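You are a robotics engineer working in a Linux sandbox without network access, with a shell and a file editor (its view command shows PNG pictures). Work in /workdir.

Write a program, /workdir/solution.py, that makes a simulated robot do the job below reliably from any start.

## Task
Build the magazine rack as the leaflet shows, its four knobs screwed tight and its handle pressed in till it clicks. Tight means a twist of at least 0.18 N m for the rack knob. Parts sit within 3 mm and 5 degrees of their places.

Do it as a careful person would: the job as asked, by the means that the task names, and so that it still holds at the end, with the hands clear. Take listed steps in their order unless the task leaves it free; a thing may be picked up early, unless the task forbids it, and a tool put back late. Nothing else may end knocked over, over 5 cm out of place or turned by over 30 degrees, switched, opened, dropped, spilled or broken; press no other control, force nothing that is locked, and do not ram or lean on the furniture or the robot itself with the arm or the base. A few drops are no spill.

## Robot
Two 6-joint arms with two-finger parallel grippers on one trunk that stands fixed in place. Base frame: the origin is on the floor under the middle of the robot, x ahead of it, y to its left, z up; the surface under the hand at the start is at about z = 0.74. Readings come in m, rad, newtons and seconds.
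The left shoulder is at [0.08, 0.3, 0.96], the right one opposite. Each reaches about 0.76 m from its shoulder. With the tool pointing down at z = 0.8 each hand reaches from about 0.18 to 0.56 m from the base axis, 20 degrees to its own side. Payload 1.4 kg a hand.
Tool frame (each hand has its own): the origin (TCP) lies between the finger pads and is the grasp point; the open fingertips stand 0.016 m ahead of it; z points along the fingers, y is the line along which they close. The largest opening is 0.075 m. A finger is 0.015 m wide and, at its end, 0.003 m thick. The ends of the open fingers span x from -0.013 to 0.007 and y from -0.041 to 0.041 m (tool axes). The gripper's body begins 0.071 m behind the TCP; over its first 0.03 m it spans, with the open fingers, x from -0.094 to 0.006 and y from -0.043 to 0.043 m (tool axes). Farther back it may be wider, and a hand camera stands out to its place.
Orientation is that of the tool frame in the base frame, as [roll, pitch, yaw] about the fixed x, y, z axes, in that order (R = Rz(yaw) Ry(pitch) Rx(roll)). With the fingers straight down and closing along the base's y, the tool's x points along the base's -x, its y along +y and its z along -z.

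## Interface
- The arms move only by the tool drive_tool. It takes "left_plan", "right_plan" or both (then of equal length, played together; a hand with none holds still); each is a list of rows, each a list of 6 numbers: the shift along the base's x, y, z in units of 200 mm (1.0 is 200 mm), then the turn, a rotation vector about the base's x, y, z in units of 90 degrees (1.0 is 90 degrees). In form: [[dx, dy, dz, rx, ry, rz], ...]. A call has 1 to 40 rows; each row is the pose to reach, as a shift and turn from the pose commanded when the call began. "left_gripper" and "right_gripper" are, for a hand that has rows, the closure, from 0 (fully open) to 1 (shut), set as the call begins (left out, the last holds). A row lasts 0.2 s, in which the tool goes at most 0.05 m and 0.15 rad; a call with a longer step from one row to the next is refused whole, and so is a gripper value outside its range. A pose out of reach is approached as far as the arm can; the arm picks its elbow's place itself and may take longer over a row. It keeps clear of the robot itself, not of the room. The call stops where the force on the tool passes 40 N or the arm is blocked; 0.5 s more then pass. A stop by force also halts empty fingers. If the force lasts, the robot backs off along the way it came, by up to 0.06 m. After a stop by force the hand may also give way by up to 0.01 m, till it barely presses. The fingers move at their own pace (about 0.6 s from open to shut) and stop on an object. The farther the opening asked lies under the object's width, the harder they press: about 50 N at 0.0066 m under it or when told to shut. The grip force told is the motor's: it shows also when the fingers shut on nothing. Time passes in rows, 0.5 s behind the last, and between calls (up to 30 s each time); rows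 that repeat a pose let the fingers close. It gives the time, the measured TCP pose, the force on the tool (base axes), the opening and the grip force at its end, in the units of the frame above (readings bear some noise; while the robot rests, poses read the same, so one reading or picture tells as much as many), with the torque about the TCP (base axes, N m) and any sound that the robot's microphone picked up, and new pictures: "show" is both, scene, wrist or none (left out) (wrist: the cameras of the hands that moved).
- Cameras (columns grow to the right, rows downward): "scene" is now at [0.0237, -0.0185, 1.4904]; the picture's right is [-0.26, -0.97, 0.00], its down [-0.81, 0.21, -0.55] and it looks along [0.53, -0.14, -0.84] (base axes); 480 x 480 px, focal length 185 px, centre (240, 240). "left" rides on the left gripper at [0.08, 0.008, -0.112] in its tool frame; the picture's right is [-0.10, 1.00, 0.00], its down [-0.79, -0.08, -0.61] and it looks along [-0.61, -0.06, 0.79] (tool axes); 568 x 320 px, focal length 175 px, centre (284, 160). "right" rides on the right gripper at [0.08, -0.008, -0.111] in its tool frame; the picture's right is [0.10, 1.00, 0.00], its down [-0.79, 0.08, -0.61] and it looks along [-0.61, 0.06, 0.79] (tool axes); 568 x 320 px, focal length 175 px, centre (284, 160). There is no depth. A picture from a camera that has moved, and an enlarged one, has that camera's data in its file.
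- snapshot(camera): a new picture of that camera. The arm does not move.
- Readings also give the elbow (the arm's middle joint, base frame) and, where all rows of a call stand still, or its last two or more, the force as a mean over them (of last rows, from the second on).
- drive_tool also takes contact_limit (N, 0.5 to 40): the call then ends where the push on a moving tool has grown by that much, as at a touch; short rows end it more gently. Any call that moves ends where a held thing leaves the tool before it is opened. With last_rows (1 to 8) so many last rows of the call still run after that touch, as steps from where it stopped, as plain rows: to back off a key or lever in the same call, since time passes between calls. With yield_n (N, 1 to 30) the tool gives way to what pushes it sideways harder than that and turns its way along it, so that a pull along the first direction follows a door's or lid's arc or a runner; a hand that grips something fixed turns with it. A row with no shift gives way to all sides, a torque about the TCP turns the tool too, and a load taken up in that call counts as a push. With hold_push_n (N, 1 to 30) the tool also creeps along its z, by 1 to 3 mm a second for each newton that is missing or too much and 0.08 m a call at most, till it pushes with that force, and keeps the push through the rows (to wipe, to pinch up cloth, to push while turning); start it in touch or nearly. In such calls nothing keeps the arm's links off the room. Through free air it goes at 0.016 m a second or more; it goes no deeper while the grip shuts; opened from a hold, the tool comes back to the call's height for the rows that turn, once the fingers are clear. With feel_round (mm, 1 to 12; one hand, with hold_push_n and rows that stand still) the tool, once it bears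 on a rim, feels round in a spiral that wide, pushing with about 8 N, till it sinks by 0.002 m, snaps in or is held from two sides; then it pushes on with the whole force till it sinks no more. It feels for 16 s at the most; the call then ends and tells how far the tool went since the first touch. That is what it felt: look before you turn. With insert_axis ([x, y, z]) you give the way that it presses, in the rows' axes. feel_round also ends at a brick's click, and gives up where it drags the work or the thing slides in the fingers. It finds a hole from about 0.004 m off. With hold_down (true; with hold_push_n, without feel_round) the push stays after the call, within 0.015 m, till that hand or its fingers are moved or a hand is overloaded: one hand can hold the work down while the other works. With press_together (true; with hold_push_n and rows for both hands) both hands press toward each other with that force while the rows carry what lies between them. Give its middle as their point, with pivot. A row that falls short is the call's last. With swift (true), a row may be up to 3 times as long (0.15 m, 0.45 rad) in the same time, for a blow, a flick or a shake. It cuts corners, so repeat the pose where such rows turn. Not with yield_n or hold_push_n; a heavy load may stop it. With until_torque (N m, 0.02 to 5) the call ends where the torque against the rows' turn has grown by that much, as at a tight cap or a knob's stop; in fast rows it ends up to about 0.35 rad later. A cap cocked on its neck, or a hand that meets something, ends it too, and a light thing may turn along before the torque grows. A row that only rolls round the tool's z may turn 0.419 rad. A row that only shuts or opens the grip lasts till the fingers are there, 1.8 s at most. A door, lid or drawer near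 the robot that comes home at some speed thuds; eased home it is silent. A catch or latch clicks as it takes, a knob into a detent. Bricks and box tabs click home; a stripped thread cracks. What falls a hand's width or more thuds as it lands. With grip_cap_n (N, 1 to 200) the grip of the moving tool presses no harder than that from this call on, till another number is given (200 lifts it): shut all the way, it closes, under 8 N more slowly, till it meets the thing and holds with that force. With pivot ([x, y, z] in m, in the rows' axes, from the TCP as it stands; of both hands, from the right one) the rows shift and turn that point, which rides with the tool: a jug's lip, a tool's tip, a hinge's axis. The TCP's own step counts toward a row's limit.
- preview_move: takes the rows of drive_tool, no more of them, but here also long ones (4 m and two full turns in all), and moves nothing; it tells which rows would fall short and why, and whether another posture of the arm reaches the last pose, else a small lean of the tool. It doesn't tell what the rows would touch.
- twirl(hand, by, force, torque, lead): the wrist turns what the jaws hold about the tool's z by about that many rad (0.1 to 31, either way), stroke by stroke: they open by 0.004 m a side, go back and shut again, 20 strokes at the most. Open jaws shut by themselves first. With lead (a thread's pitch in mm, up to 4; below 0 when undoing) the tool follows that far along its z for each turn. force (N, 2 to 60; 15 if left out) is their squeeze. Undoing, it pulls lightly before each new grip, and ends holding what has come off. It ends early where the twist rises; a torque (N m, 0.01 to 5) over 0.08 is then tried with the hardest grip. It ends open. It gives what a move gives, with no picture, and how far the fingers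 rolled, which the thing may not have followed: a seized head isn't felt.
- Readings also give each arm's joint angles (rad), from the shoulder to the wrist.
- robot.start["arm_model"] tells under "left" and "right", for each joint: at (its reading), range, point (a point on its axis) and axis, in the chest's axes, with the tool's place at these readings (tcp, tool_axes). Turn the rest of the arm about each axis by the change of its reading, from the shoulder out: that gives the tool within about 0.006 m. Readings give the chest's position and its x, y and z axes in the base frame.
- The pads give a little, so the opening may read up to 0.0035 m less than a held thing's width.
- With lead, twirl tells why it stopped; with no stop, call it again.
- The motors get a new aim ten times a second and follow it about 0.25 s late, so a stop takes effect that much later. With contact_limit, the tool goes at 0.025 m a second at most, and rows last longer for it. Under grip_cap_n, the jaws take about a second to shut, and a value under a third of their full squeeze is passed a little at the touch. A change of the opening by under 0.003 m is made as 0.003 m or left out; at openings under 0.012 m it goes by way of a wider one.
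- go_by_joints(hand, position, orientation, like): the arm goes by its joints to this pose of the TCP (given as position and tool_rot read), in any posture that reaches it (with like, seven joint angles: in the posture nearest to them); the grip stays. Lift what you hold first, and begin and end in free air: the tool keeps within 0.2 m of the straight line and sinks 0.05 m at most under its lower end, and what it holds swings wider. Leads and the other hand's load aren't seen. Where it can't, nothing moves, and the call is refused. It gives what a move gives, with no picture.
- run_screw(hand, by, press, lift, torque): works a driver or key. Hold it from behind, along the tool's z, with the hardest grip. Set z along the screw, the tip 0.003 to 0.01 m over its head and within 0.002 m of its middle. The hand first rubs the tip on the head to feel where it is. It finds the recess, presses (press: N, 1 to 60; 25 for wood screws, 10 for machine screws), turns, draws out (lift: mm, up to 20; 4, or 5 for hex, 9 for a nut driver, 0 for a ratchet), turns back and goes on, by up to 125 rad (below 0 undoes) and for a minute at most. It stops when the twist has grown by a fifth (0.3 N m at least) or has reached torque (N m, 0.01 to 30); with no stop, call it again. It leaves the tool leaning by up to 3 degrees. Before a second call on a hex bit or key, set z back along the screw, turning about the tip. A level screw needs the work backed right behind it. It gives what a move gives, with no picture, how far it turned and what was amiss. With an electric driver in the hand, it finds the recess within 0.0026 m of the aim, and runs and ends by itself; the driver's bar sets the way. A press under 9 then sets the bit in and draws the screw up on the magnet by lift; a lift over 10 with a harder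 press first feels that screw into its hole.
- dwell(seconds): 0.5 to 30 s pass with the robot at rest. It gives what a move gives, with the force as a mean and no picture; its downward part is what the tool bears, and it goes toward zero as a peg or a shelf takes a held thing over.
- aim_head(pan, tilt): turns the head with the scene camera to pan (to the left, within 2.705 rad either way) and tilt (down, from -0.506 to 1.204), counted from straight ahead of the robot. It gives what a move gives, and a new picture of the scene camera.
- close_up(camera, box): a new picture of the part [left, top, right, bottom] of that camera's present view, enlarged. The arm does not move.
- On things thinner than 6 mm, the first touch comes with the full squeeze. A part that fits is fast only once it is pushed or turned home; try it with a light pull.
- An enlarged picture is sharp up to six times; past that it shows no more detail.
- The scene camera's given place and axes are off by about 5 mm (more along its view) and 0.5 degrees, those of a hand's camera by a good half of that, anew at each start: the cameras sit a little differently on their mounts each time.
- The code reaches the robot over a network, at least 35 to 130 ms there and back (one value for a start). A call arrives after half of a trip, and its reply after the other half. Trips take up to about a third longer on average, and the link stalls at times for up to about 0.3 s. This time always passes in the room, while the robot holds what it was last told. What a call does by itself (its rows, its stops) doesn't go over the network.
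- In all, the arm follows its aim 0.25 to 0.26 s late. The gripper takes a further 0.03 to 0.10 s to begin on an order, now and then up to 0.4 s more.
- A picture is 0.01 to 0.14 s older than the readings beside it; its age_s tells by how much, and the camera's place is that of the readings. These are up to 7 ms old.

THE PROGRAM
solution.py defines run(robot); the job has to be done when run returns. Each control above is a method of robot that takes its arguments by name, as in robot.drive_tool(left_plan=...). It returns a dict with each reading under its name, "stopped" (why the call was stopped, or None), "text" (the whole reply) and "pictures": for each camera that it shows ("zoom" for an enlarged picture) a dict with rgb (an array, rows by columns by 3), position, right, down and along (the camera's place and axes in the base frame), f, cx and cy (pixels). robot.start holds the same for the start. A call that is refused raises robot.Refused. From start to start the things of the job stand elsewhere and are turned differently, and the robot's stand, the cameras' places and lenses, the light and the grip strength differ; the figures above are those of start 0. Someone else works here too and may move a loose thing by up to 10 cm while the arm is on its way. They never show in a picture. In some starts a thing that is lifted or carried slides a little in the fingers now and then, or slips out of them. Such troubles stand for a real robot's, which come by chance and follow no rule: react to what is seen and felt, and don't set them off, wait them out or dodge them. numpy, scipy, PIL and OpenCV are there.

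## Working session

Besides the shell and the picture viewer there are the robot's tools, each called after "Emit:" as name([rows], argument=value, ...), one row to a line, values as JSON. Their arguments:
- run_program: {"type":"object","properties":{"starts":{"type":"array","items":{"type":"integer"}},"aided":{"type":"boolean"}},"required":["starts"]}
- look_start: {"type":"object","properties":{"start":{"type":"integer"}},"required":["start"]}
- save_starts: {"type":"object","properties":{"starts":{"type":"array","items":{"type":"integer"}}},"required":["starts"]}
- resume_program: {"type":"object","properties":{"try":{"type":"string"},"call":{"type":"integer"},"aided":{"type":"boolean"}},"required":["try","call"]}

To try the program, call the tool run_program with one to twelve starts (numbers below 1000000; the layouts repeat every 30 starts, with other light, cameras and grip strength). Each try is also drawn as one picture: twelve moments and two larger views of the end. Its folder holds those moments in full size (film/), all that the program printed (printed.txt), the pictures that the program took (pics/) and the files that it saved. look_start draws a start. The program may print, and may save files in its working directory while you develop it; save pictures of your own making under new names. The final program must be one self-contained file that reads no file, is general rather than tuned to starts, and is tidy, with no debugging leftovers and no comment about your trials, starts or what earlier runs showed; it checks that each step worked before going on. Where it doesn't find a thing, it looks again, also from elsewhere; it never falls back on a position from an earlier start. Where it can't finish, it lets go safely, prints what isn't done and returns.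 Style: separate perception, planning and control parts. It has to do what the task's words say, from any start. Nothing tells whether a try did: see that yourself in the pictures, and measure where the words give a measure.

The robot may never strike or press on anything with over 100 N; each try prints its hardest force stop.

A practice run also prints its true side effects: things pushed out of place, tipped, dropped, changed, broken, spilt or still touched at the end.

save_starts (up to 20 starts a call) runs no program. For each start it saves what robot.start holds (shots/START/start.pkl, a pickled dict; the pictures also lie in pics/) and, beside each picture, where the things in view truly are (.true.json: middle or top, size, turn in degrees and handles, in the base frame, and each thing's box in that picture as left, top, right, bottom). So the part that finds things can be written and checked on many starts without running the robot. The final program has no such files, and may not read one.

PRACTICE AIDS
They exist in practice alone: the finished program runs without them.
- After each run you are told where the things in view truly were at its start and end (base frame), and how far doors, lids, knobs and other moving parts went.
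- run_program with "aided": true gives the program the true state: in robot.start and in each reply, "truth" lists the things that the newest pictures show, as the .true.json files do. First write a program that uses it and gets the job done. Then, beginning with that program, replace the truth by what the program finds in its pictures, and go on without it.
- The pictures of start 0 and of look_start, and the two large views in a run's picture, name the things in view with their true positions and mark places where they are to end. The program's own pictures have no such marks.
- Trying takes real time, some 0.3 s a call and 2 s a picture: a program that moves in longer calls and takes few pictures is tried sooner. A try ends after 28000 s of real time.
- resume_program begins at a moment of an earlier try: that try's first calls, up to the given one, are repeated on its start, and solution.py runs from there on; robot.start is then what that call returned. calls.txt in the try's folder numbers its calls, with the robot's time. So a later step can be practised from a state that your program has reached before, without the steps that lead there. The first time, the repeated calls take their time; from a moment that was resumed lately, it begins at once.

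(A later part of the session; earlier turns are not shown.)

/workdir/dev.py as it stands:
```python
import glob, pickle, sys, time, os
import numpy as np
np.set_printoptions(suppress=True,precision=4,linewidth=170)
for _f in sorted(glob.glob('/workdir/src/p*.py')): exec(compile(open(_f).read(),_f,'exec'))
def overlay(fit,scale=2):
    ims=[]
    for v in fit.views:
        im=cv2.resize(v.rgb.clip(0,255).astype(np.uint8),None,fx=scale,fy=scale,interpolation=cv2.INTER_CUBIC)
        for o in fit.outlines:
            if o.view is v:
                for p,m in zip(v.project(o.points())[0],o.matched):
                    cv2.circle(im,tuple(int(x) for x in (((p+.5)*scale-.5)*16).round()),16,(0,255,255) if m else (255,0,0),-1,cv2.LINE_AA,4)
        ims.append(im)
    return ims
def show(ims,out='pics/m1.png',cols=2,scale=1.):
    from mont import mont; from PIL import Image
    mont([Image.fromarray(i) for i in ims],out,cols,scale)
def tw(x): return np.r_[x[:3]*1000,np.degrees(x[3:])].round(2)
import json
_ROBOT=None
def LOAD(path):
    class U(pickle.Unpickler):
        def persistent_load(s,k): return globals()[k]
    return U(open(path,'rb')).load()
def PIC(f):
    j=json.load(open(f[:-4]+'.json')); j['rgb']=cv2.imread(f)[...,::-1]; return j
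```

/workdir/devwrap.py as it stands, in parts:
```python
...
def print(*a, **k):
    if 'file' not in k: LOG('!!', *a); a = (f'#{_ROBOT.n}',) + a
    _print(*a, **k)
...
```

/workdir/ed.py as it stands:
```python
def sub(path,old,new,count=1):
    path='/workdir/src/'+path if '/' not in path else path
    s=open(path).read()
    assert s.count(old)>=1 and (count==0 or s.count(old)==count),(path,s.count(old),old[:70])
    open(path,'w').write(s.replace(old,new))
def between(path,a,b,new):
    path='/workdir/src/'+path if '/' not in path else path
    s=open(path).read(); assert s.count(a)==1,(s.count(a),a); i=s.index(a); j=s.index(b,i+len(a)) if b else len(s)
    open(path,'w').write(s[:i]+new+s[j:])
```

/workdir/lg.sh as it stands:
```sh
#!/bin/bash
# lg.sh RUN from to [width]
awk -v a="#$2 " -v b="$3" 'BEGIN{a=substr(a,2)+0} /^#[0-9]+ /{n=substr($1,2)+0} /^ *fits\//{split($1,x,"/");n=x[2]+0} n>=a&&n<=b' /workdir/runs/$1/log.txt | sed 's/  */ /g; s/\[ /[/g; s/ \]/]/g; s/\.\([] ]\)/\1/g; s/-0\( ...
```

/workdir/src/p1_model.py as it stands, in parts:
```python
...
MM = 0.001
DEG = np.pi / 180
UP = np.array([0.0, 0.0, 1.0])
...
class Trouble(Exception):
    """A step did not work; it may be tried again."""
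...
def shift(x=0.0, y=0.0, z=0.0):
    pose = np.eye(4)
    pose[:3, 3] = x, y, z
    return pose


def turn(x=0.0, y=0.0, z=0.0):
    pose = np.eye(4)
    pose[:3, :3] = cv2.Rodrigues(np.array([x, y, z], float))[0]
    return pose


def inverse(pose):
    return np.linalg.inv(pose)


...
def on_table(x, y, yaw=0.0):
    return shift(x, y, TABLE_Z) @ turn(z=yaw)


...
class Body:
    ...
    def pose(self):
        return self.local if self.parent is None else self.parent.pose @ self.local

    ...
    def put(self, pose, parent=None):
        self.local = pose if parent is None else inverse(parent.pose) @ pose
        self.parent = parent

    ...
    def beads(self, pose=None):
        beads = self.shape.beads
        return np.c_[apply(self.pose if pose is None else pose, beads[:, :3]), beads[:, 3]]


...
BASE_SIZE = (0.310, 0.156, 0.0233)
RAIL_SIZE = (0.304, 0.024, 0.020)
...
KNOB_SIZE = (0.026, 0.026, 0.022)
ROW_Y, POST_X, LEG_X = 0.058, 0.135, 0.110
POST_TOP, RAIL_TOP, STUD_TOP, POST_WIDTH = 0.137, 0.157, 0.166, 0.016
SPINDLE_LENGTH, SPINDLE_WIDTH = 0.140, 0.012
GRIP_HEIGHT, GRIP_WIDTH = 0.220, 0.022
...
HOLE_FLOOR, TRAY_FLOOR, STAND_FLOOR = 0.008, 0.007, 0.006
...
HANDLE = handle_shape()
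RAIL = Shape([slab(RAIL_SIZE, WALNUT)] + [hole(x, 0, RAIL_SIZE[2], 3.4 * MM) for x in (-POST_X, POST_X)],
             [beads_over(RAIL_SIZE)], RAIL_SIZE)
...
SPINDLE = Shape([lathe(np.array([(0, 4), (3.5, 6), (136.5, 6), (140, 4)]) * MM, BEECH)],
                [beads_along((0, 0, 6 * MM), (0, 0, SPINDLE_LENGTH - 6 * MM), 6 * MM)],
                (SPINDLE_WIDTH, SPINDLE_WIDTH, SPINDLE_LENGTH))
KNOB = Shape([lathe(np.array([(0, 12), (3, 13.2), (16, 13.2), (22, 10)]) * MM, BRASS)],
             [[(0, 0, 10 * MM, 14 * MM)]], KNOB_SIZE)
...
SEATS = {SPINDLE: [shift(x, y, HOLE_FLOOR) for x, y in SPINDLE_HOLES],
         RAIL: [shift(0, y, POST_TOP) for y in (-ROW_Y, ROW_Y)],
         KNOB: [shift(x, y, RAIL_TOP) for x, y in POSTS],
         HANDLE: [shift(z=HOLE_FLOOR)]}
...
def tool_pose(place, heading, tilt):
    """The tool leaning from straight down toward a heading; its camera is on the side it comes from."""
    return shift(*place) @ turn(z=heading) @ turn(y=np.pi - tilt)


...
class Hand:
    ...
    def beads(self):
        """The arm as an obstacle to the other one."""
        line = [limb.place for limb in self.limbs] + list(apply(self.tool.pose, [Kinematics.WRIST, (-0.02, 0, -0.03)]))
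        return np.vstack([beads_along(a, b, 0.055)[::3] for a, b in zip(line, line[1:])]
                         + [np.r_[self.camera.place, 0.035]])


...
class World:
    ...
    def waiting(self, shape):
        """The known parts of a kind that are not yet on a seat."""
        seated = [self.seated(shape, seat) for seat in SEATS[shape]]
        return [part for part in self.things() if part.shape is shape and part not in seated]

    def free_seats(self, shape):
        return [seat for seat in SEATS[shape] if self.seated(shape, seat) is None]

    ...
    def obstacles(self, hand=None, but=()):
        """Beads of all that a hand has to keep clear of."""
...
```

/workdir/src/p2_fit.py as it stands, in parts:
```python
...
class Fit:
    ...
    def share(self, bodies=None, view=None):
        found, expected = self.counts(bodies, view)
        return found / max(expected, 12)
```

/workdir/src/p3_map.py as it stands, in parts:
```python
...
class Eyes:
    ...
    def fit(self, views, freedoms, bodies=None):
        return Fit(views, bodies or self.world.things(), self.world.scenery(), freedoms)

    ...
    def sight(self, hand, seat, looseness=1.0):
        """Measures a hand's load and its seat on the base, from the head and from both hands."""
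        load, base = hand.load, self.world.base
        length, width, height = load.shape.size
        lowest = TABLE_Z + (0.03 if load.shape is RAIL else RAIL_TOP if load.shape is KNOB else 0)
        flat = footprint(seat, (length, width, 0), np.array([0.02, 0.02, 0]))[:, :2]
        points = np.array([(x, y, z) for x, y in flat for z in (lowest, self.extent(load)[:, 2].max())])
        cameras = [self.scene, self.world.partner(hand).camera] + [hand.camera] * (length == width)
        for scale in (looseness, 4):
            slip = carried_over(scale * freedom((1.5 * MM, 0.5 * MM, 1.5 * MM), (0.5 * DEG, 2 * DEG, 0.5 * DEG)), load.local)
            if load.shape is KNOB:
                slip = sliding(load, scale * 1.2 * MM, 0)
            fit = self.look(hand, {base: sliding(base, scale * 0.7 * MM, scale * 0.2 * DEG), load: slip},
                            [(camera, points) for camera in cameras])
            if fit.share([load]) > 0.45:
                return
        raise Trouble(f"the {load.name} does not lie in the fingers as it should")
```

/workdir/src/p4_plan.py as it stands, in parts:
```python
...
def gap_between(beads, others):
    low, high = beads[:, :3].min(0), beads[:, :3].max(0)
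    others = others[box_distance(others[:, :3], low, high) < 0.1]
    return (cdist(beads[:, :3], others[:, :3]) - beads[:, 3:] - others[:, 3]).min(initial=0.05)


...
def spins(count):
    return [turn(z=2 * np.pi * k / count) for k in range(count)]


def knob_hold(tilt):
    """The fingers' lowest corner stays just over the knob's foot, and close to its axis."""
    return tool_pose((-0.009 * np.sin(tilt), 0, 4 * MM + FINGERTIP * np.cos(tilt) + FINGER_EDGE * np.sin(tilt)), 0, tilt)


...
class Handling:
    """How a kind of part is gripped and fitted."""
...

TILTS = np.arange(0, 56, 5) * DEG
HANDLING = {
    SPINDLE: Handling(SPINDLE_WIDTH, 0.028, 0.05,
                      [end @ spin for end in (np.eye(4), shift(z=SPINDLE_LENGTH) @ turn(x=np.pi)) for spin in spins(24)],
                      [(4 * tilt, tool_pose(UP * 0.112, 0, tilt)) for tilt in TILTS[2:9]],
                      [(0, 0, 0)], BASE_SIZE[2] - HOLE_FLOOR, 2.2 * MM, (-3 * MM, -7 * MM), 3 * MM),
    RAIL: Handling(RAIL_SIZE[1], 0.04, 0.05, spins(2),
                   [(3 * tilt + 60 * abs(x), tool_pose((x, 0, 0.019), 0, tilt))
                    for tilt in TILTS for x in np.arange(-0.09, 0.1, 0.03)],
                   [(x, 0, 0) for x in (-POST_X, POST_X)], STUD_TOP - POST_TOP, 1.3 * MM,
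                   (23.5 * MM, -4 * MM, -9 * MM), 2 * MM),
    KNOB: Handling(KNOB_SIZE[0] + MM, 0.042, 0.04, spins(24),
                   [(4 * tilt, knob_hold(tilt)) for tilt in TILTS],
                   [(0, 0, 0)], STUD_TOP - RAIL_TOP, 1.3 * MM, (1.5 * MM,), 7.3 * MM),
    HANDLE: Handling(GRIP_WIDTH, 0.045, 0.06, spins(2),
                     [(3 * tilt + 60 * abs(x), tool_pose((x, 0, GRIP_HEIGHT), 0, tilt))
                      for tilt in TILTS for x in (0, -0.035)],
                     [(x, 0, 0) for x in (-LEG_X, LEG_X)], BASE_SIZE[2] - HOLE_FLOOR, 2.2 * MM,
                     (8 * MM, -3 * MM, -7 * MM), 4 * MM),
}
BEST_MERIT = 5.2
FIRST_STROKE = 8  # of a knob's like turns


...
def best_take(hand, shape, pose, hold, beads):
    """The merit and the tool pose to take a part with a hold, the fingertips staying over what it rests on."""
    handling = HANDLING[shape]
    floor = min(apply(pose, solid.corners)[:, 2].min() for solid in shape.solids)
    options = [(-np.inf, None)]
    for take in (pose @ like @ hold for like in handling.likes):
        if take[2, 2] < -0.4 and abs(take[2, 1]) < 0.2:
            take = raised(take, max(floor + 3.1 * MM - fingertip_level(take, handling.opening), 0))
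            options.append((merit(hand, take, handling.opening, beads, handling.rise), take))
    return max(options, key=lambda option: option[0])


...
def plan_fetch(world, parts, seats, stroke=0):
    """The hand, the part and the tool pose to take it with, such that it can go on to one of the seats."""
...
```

```bash
cd /workdir && f(){ ./lg.sh $1 $2 $3 ${4:-170} | grep -vE "truth base|truth knob" | sed -E 's/\{(swift: True, )?(grip_cap_n: 12, )?(right|left)_gripper: /{/'; }; f 019_start4 396 398; f 019_start11 40 42;  f 019_start11 49 54 230; f 019_start12 59 61; f 019_start12 668 670; echo; f 019_start8 826 850 250 | grep -E "fits|touch|offs"; grep -B3 -m1 "hardest at 40" runs/019_start11/log.txt | sed 's/  */ /g' | cut -c1-250
```

```text
#396 466s L 22r [376.4 -154.4 8.2 28.9 -37.2 -132.4] p[582 342.8 1047.8] F[-5.8 -1.7 -2.3] T[0.03, -0.04, 0.05] w27.7 g0 
 fits/397 0.1s [(259, 351)] left hand[-1 0.5 -1.4 -0.3 -0.4 -0.2](0, 0)
#398 469s R 18r [-74 295 131 0.3 0.8 88.2] p[581.8 -150.2 864.6] F[-0.3 -0.2 0.1] T[0.01, 0.0, -0.02] w0.0 g40 STOP row 4 (right hand): the held thing left the tool; the 
!! Trouble while trying to set a rail: the rail slipped out of the fingers.
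#40 63s {1.0} R 3r [0 0 0 0 0 0] p[464.6 147.8 758.2] F[3.3 3.1 0.2] T[-0.03, 0.02, -0.02] w25.4 g54 
#41 64s R 4r [0.2 0.9 39.9 0 0 0.1] p[464.6 146.9 791.7] F[-3.9 -3.5 -2.8] T[0.0, -0.08, 0.0] w25.4 g54 
#42 67s R 9r [-85.9 56.7 -13.4 0.3 -1 -15.2] p[378 207.1 786.4] F[0.6 0.3 1.5] T[-0.06, 0.06, 0.04] w0.0 g40 STOP row 9 (right hand): the held thing left the tool; the co
!! Trouble while trying to place the base: the knob slipped out of the fingers.
 fits/49 0.1s [(22, 23)] knob[-1.4 0.3 0 0 0 0.1](22, 23)
#50 84s {0.44} R 1r [0 0 0 0 0 0] p[207.4 -507.8 1040.7] F[1.4 -2.4 1.7] T[-0.03, 0.04, -0.01] w42.0 g0 
#51 89s R 19r [196.9 399.3 -241.8 5 21.6 84.1] p[402.8 -109.5 799.5] F[-0.2 0.8 2.4] T[0.0, 0.05, -0.01] w42.0 g0 
 fits/53 0.2s [(180, 205), (252, 310)] right hand[0.2 0 1.6 -0.4 -0.4 0.1](0, 0) knob[0 0 0 0 0 0](0, 43)
!! Trouble while trying to place the base: the knob is no longer where it was.
#54 91s R 6r [-1.2 -0.5 60.5 0.1 0.1 0.1] p[402.3 -109.8 857] F[-0.2 0 -2.7] T[0.06, -0.04, -0.01] w42.0 g0 
#59 88s {1.0} L 3r [0 0 0 0 0 0] p[393 44.7 759.8] F[-2.9 2.9 0.8] T[0.02, 0.04, 0.02] w25.6 g50 
#60 90s L 4r [-0.1 0.2 39.4 -0.1 0 0] p[393.2 44.8 796.5] F[2.8 -2.4 -1.9] T[0.0, -0.03, -0.02] w26.5 g0 
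#61 93s L 24r [-3.3 288.4 -19.4 0 -0.9 104.7] p[392.4 45.4 805.6] F[-2.3 1.4 -0.2] T[-0.01, -0.06, -0.02] w0.0 g37 STOP row 1 (left hand): the held thing left the tool; t
!! Trouble while trying to place the base: the knob slipped out of the fingers.
#668 848s {1.0} L 3r [0 0 0 0 0 0] p[345.9 226.9 760.1] F[-3.3 0.5 2.4] T[0.03, -0.11, -0.01] w25.8 g50 
#669 850s L 4r [0 -0.1 40 -0.1 0.1 0] p[346 226.5 797.5] F[0.3 0.1 -3.4] T[-0.01, -0.06, -0.01] w25.8 g50 
#670 852s L 11r [77.7 -145 137.4 0.8 -1.1 29.8] p[352.8 224.1 909.2] F[0.3 0.6 -2.5] T[-0.01, -0.03, -0.02] w0.0 g38 STOP row 4 (left hand): the held thing left the tool;
!! Trouble while trying to screw a knob tight: the knob slipped out of the fingers.

 fits/827 0.5s [(167, 188), (110, 145), (188, 239), (330, 363)] right hand[1.2 0.9 -0.2 -0.1 0.1 0.4](0, 0) left hand[-1 -0.3 0.6 0.1 -0.1 -0.2](33, 73) base[1.2 -1.5 0 0 0 0.3](640, 732) knob[-0.2 0.2 0 0 0 0](33, 73)
 fits/835 0.5s [(172, 189), (114, 152), (182, 220), (332, 364)] right hand[0.3 0.1 -0.3 0 0 0.1](0, 0) left hand[-0.4 0.7 0.4 -0.1 0 0](37, 79) base[0 -0.1 0 0 0 0](643, 718) knob[0 0 0 0 0 0](37, 79)
 offsets [-0.9 1.5 12] 0.2
 fits/840 0.6s [(173, 191), (111, 150), (192, 224), (335, 364)] right hand[0.2 0.1 -0.1 0 0 0.1](0, 0) left hand[-0.5 0.3 -0.2 0 -0.1 0](41, 79) base[0 0 0 0 0 0](643, 717) knob[0 -0.1 0 0 0 0](41, 79)
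 offsets [0 0.1 13.2] 0.3
 fits/845 0.5s [(172, 187), (117, 151), (170, 198), (313, 349)] right hand[0.5 0.3 0.3 -0.1 0 0.1](0, 0) left hand[-0.4 0.4 0.1 0.1 -0.1 0](36, 81) base[0 0.1 0 0 0 0](622, 686) knob[0 0 0 0 0 0](36, 81)
 fits/849 0.5s [(168, 187), (104, 142), (172, 199), (313, 348)] right hand[0.3 0.2 0 0 0 0.1](0, 0) left hand[-0.3 0.2 0.1 0 -0.1 0](35, 80) base[0 0 0 0 0 0](609, 677) knob[0 0 0 0 0 0](35, 80)
#95 163s {'contact_limit': 15} R 8r [ -2.4 6.2 -30.2 0. 0.8 -0.2] p[ 346.2 -506.8 757.9] F[ 2.4 -2. 12.9] T[-0.06, -0.02, 0.01] w25.9 g54 
 fits/96 0.1s [(149, 165)] right hand[-1. 0.7 -1.1 -0.2 -0.3 0.1](15, 18)
 touch [ 0.7 -0.6 -0.6 -0.2 -0.3 0.1]
#97 164s {'right_gripper': 0.44} R 1r [0. 0. 0. 0. 0. 0.] p[ 346.2 -505.7 756.5] F[0.1 0.3 2. ] T[0.02, 0.03, 0.01] w42.0 g0 STOP row 1 (right hand): the force on the tool passed its limit at 40 N (the readings are from after the stop); the commanded
```

```bash
cd /workdir && cat > v.py <<'E'
"""v.py RUN N [scale] [panels]: restack a fit picture into pics/m.png"""
import cv2,sys,numpy as np
ims=[]
for n in sys.argv[2].split(','):
    a=cv2.imread(f'runs/{sys.argv[1]}/fits/{n}.jpg'); W=a.shape[1]; ns=next(k for k in range(5) if (W-720*k)%852==0)
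    ps=[cv2.resize(a[:,720*k:720*k+720],(480,480),interpolation=cv2.INTER_AREA) for k in range(ns)]+[a[:480,x:x+852] for x in range(720*ns,W,852)]
    if len(sys.argv)>4: ps=[ps[int(c)] for c in sys.argv[4] if int(c)<len(ps)]
    ims.append(np.hstack(ps))
W=max(i.shape[1] for i in ims); a=np.vstack([cv2.copyMakeBorder(i,0,0,0,W-i.shape[1],0) for i in ims]); s=float(sys.argv[3]) if len(sys.argv)>3 else .7
cv2.imwrite('pics/m.png',cv2.resize(a,None,fx=s,fy=s,interpolation=cv2.INTER_AREA))
E
./py v.py 019_start8 845 .75 012
```

```text
(no output)
```

View /workdir/pics/m.png

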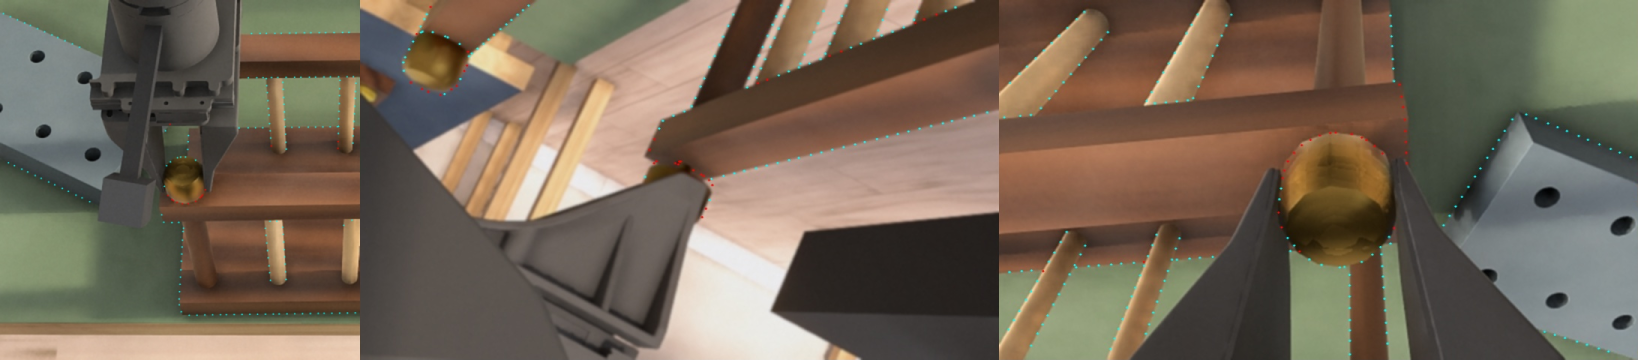

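```bash
cd /workdir && cat > /tmp/e.py <<'E'
from ed import *
sub('p3_map.py','''            if fit.share([load]) > 0.45:
                return
        raise Trouble(f"the {load.name} does not lie in the fingers as it should")''','''            if fit.share([load]) > 0.45:
                return
        if fit.share([load]) < 0.3:
            raise Trouble(f"the {load.name} does not lie in the fingers as it should")''')
f='p4_plan.py'
between(f,'TILTS = np.arange','BEST_MERIT','''TILTS = np.arange(0, 56, 5) * DEG
STEEP_TILTS = np.array([55, 62, 70, 80, 90]) * DEG  # for parts that have fallen over
HANDLING = {
    SPINDLE: Handling(SPINDLE_WIDTH, 0.028, 0.05,
                      [end @ spin for end in (np.eye(4), shift(z=SPINDLE_LENGTH) @ turn(x=np.pi)) for spin in spins(24)],
                      [(4 * abs(tilt - 10 * DEG) + 80 * abs(height - 0.112), tool_pose(UP * height, 0, tilt))
                       for tilt in (*TILTS[2:10], *STEEP_TILTS, *-STEEP_TILTS) for height in (0.112, 0.128, 0.088)],
                      [(0, 0, 0)], BASE_SIZE[2] - HOLE_FLOOR, 2.2 * MM, (-3 * MM, -7 * MM), 3 * MM),
    RAIL: Handling(RAIL_SIZE[1], 0.04, 0.05, spins(2),
                   [(3 * tilt + 60 * abs(x), tool_pose((x, 0, 0.019), 0, tilt))
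                    for tilt in TILTS for x in np.arange(-0.09, 0.1, 0.03)],
                   [(x, 0, 0) for x in (-POST_X, POST_X)], STUD_TOP - POST_TOP, 1.3 * MM,
                   (23.5 * MM, -4 * MM, -9 * MM), 2 * MM),
    KNOB: Handling(KNOB_SIZE[0] + MM, 0.042, 0.04, spins(24),
                   [(4 * tilt, knob_hold(tilt)) for tilt in (*TILTS, *STEEP_TILTS[1:])],
                   [(0, 0, 0)], STUD_TOP - RAIL_TOP, 1.3 * MM, (1.5 * MM,), 7.3 * MM),
    HANDLE: Handling(GRIP_WIDTH, 0.045, 0.06, spins(2),
                     [(3 * tilt + 60 * abs(x) + 3 * abs(roll), shift(x, 0, GRIP_HEIGHT) @ turn(x=roll) @ tool_pose((0, 0, 0), 0, tilt))
                      for tilt in TILTS for x in (0, -0.035) for roll in np.arange(-90, 91, 15) * DEG],
                     [(x, 0, 0) for x in (-LEG_X, LEG_X)], BASE_SIZE[2] - HOLE_FLOOR, 2.2 * MM,
                     (8 * MM, -3 * MM, -7 * MM), 4 * MM),
}
''')
sub(f,'abs(take[2, 1]) < 0.2:','abs(take[2, 1]) < 0.45:')
E
./py /tmp/e.py; cat > exp/a9.py <<'E'
from dev import *
rng=np.random.default_rng(int(sys.argv[2]) if len(sys.argv)>2 else 0)
kind=sys.argv[1]
S={'s':[(10,100),(11,148),(13,116),(4,119),(8,126)],'k':[(10,455),(11,472),(13,453),(8,492)],'h':[(10,805),(11,837),(13,840),(8,958)]}[kind]
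for s,n in S:
    b=LOAD(f'runs/019_start{s}/state_{n}.pkl'); w=b.world
    out=[]
    for k in range(6):
        if kind=='s':
            part=w.waiting(SPINDLE)[0]; rest=shift(-.07,0,.006)@turn(y=np.pi/2); c=w.tray.place; seats=w.free_seats(SPINDLE)
        elif kind=='k':
            part=w.knobs[k%4]; rest=shift(-.011,0,.013)@turn(y=np.pi/2); c=part.place; seats=[shift(x,y,RAIL_TOP) for x in (-.07,0,.07) for y in (ROW_Y,-ROW_Y)]
        else:
            part=w.handle; rest=shift(0,.11,.005)@turn(x=np.pi/2-.027); c=w.stand.place+(0,.1,0); seats=SEATS[HANDLE]
        old=(part.pose,part.parent)
        for _ in range(3000):
            p=on_table(*(c[:2]+rng.normal(size=2)*.08),rng.uniform(0,7))@rest
            if gap_between(part.beads(p),w.obstacles(but=[part]))>.012 and part.beads(p)[:,0].min()>.23: break
        part.put(p); t=time.time()
        try:
            h,_,take=plan_fetch(w,[part],[w.base.pose@x for x in seats]); g=inverse(part.pose)@take
            r=f'{h.side[0]}{np.degrees(np.arccos(abs(g[2,2]))):.0f}'
        except NoPlan: r='NO'
        out.append(f'{r}({part.beads()[:,0].mean():.2f},{part.beads()[:,1].mean():.2f},{np.degrees(np.arctan2(p[1,2],p[0,2])):.0f};{time.time()-t:.0f}s)')
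        if kind=='s': part.put(w.base.pose@seats[0],w.base)
        else: part.put(*old)
    print(s,*out,flush=True)
E
(./py exp/a9.py s > /tmp/s.txt &  (./py exp/a9.py k; ./py exp/a9.py h) > /tmp/k.txt; wait); cat /tmp/s.txt /tmp/k.txt
```

```text
10 l55(0.58,0.33,-100;0s) NO(0.59,0.28,129;0s) l55(0.62,0.48,-44;1s) l55(0.60,0.48,146;0s) l55(0.63,0.39,-45;0s) l80(0.41,0.51,6;1s)
11 l55(0.42,0.40,27;1s) l55(0.29,0.38,58;0s) l70(0.29,0.32,-49;1s) l62(0.62,0.36,73;1s) l62(0.57,0.13,57;1s) l55(0.61,0.18,128;0s)
13 l55(0.50,0.47,-171;0s) l70(0.37,0.38,-164;1s) l55(0.46,0.49,-47;0s) l70(0.42,0.47,167;0s) l55(0.71,0.37,170;0s) l55(0.60,0.32,118;1s)
4 l55(0.58,0.41,-34;1s) l80(0.35,0.28,158;1s) l55(0.52,0.50,1;1s) l62(0.38,0.43,34;1s) l80(0.57,0.24,-169;0s) l55(0.41,0.45,-157;0s)
8 NO(0.58,0.13,30;0s) NO(0.67,0.39,41;0s) l62(0.67,0.26,-156;0s) NO(0.64,0.29,59;0s) l80(0.49,0.38,-132;0s) l55(0.59,0.14,-108;0s)
10 r90(0.28,-0.17,16;0s) l70(0.36,0.39,6;0s) r55(0.27,-0.42,1;1s) NO(0.26,0.31,-143;0s) r62(0.38,-0.21,-100;1s) l80(0.28,0.40,-99;0s)
11 l62(0.28,0.20,54;1s) l70(0.31,0.27,15;0s) NO(0.46,-0.61,129;0s) NO(0.45,-0.52,157;0s) l62(0.34,0.33,-110;0s) l55(0.27,0.28,23;1s)
13 r90(0.27,0.24,-179;0s) r70(0.41,-0.56,21;0s) l70(0.35,0.26,36;0s) r55(0.30,-0.51,-90;1s) l70(0.32,0.28,-56;0s) r62(0.30,-0.33,6;1s)
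8 r70(0.41,-0.37,-3;0s) r70(0.32,-0.36,93;0s) l55(0.31,0.32,13;1s) l55(0.35,0.38,-114;1s) r62(0.38,-0.43,13;1s) NO(0.31,-0.14,27;0s)
10 r90(0.46,-0.24,127;0s) r75(0.43,-0.27,171;0s) r90(0.50,-0.17,178;0s) NO(0.67,-0.42,-33;0s) NO(0.47,-0.29,142;0s) r75(0.44,-0.53,-124;0s)
11 r90(0.39,-0.37,112;0s) NO(0.63,-0.49,-47;0s) NO(0.64,-0.37,3;0s) r90(0.56,-0.27,97;0s) r75(0.41,-0.50,-114;0s) r75(0.39,-0.41,-150;0s)
13 r90(0.55,-0.23,123;0s) NO(0.61,-0.21,58;0s) NO(0.59,-0.46,-60;0s) NO(0.53,-0.60,32;0s) r79(0.55,-0.50,-75;0s) r90(0.58,-0.24,111;0s)
8 r90(0.55,-0.31,140;0s) r75(0.54,-0.33,84;0s) r90(0.59,-0.41,83;0s) r75(0.42,-0.52,171;0s) NO(0.56,-0.26,143;0s) r75(0.52,-0.34,105;0s)
```

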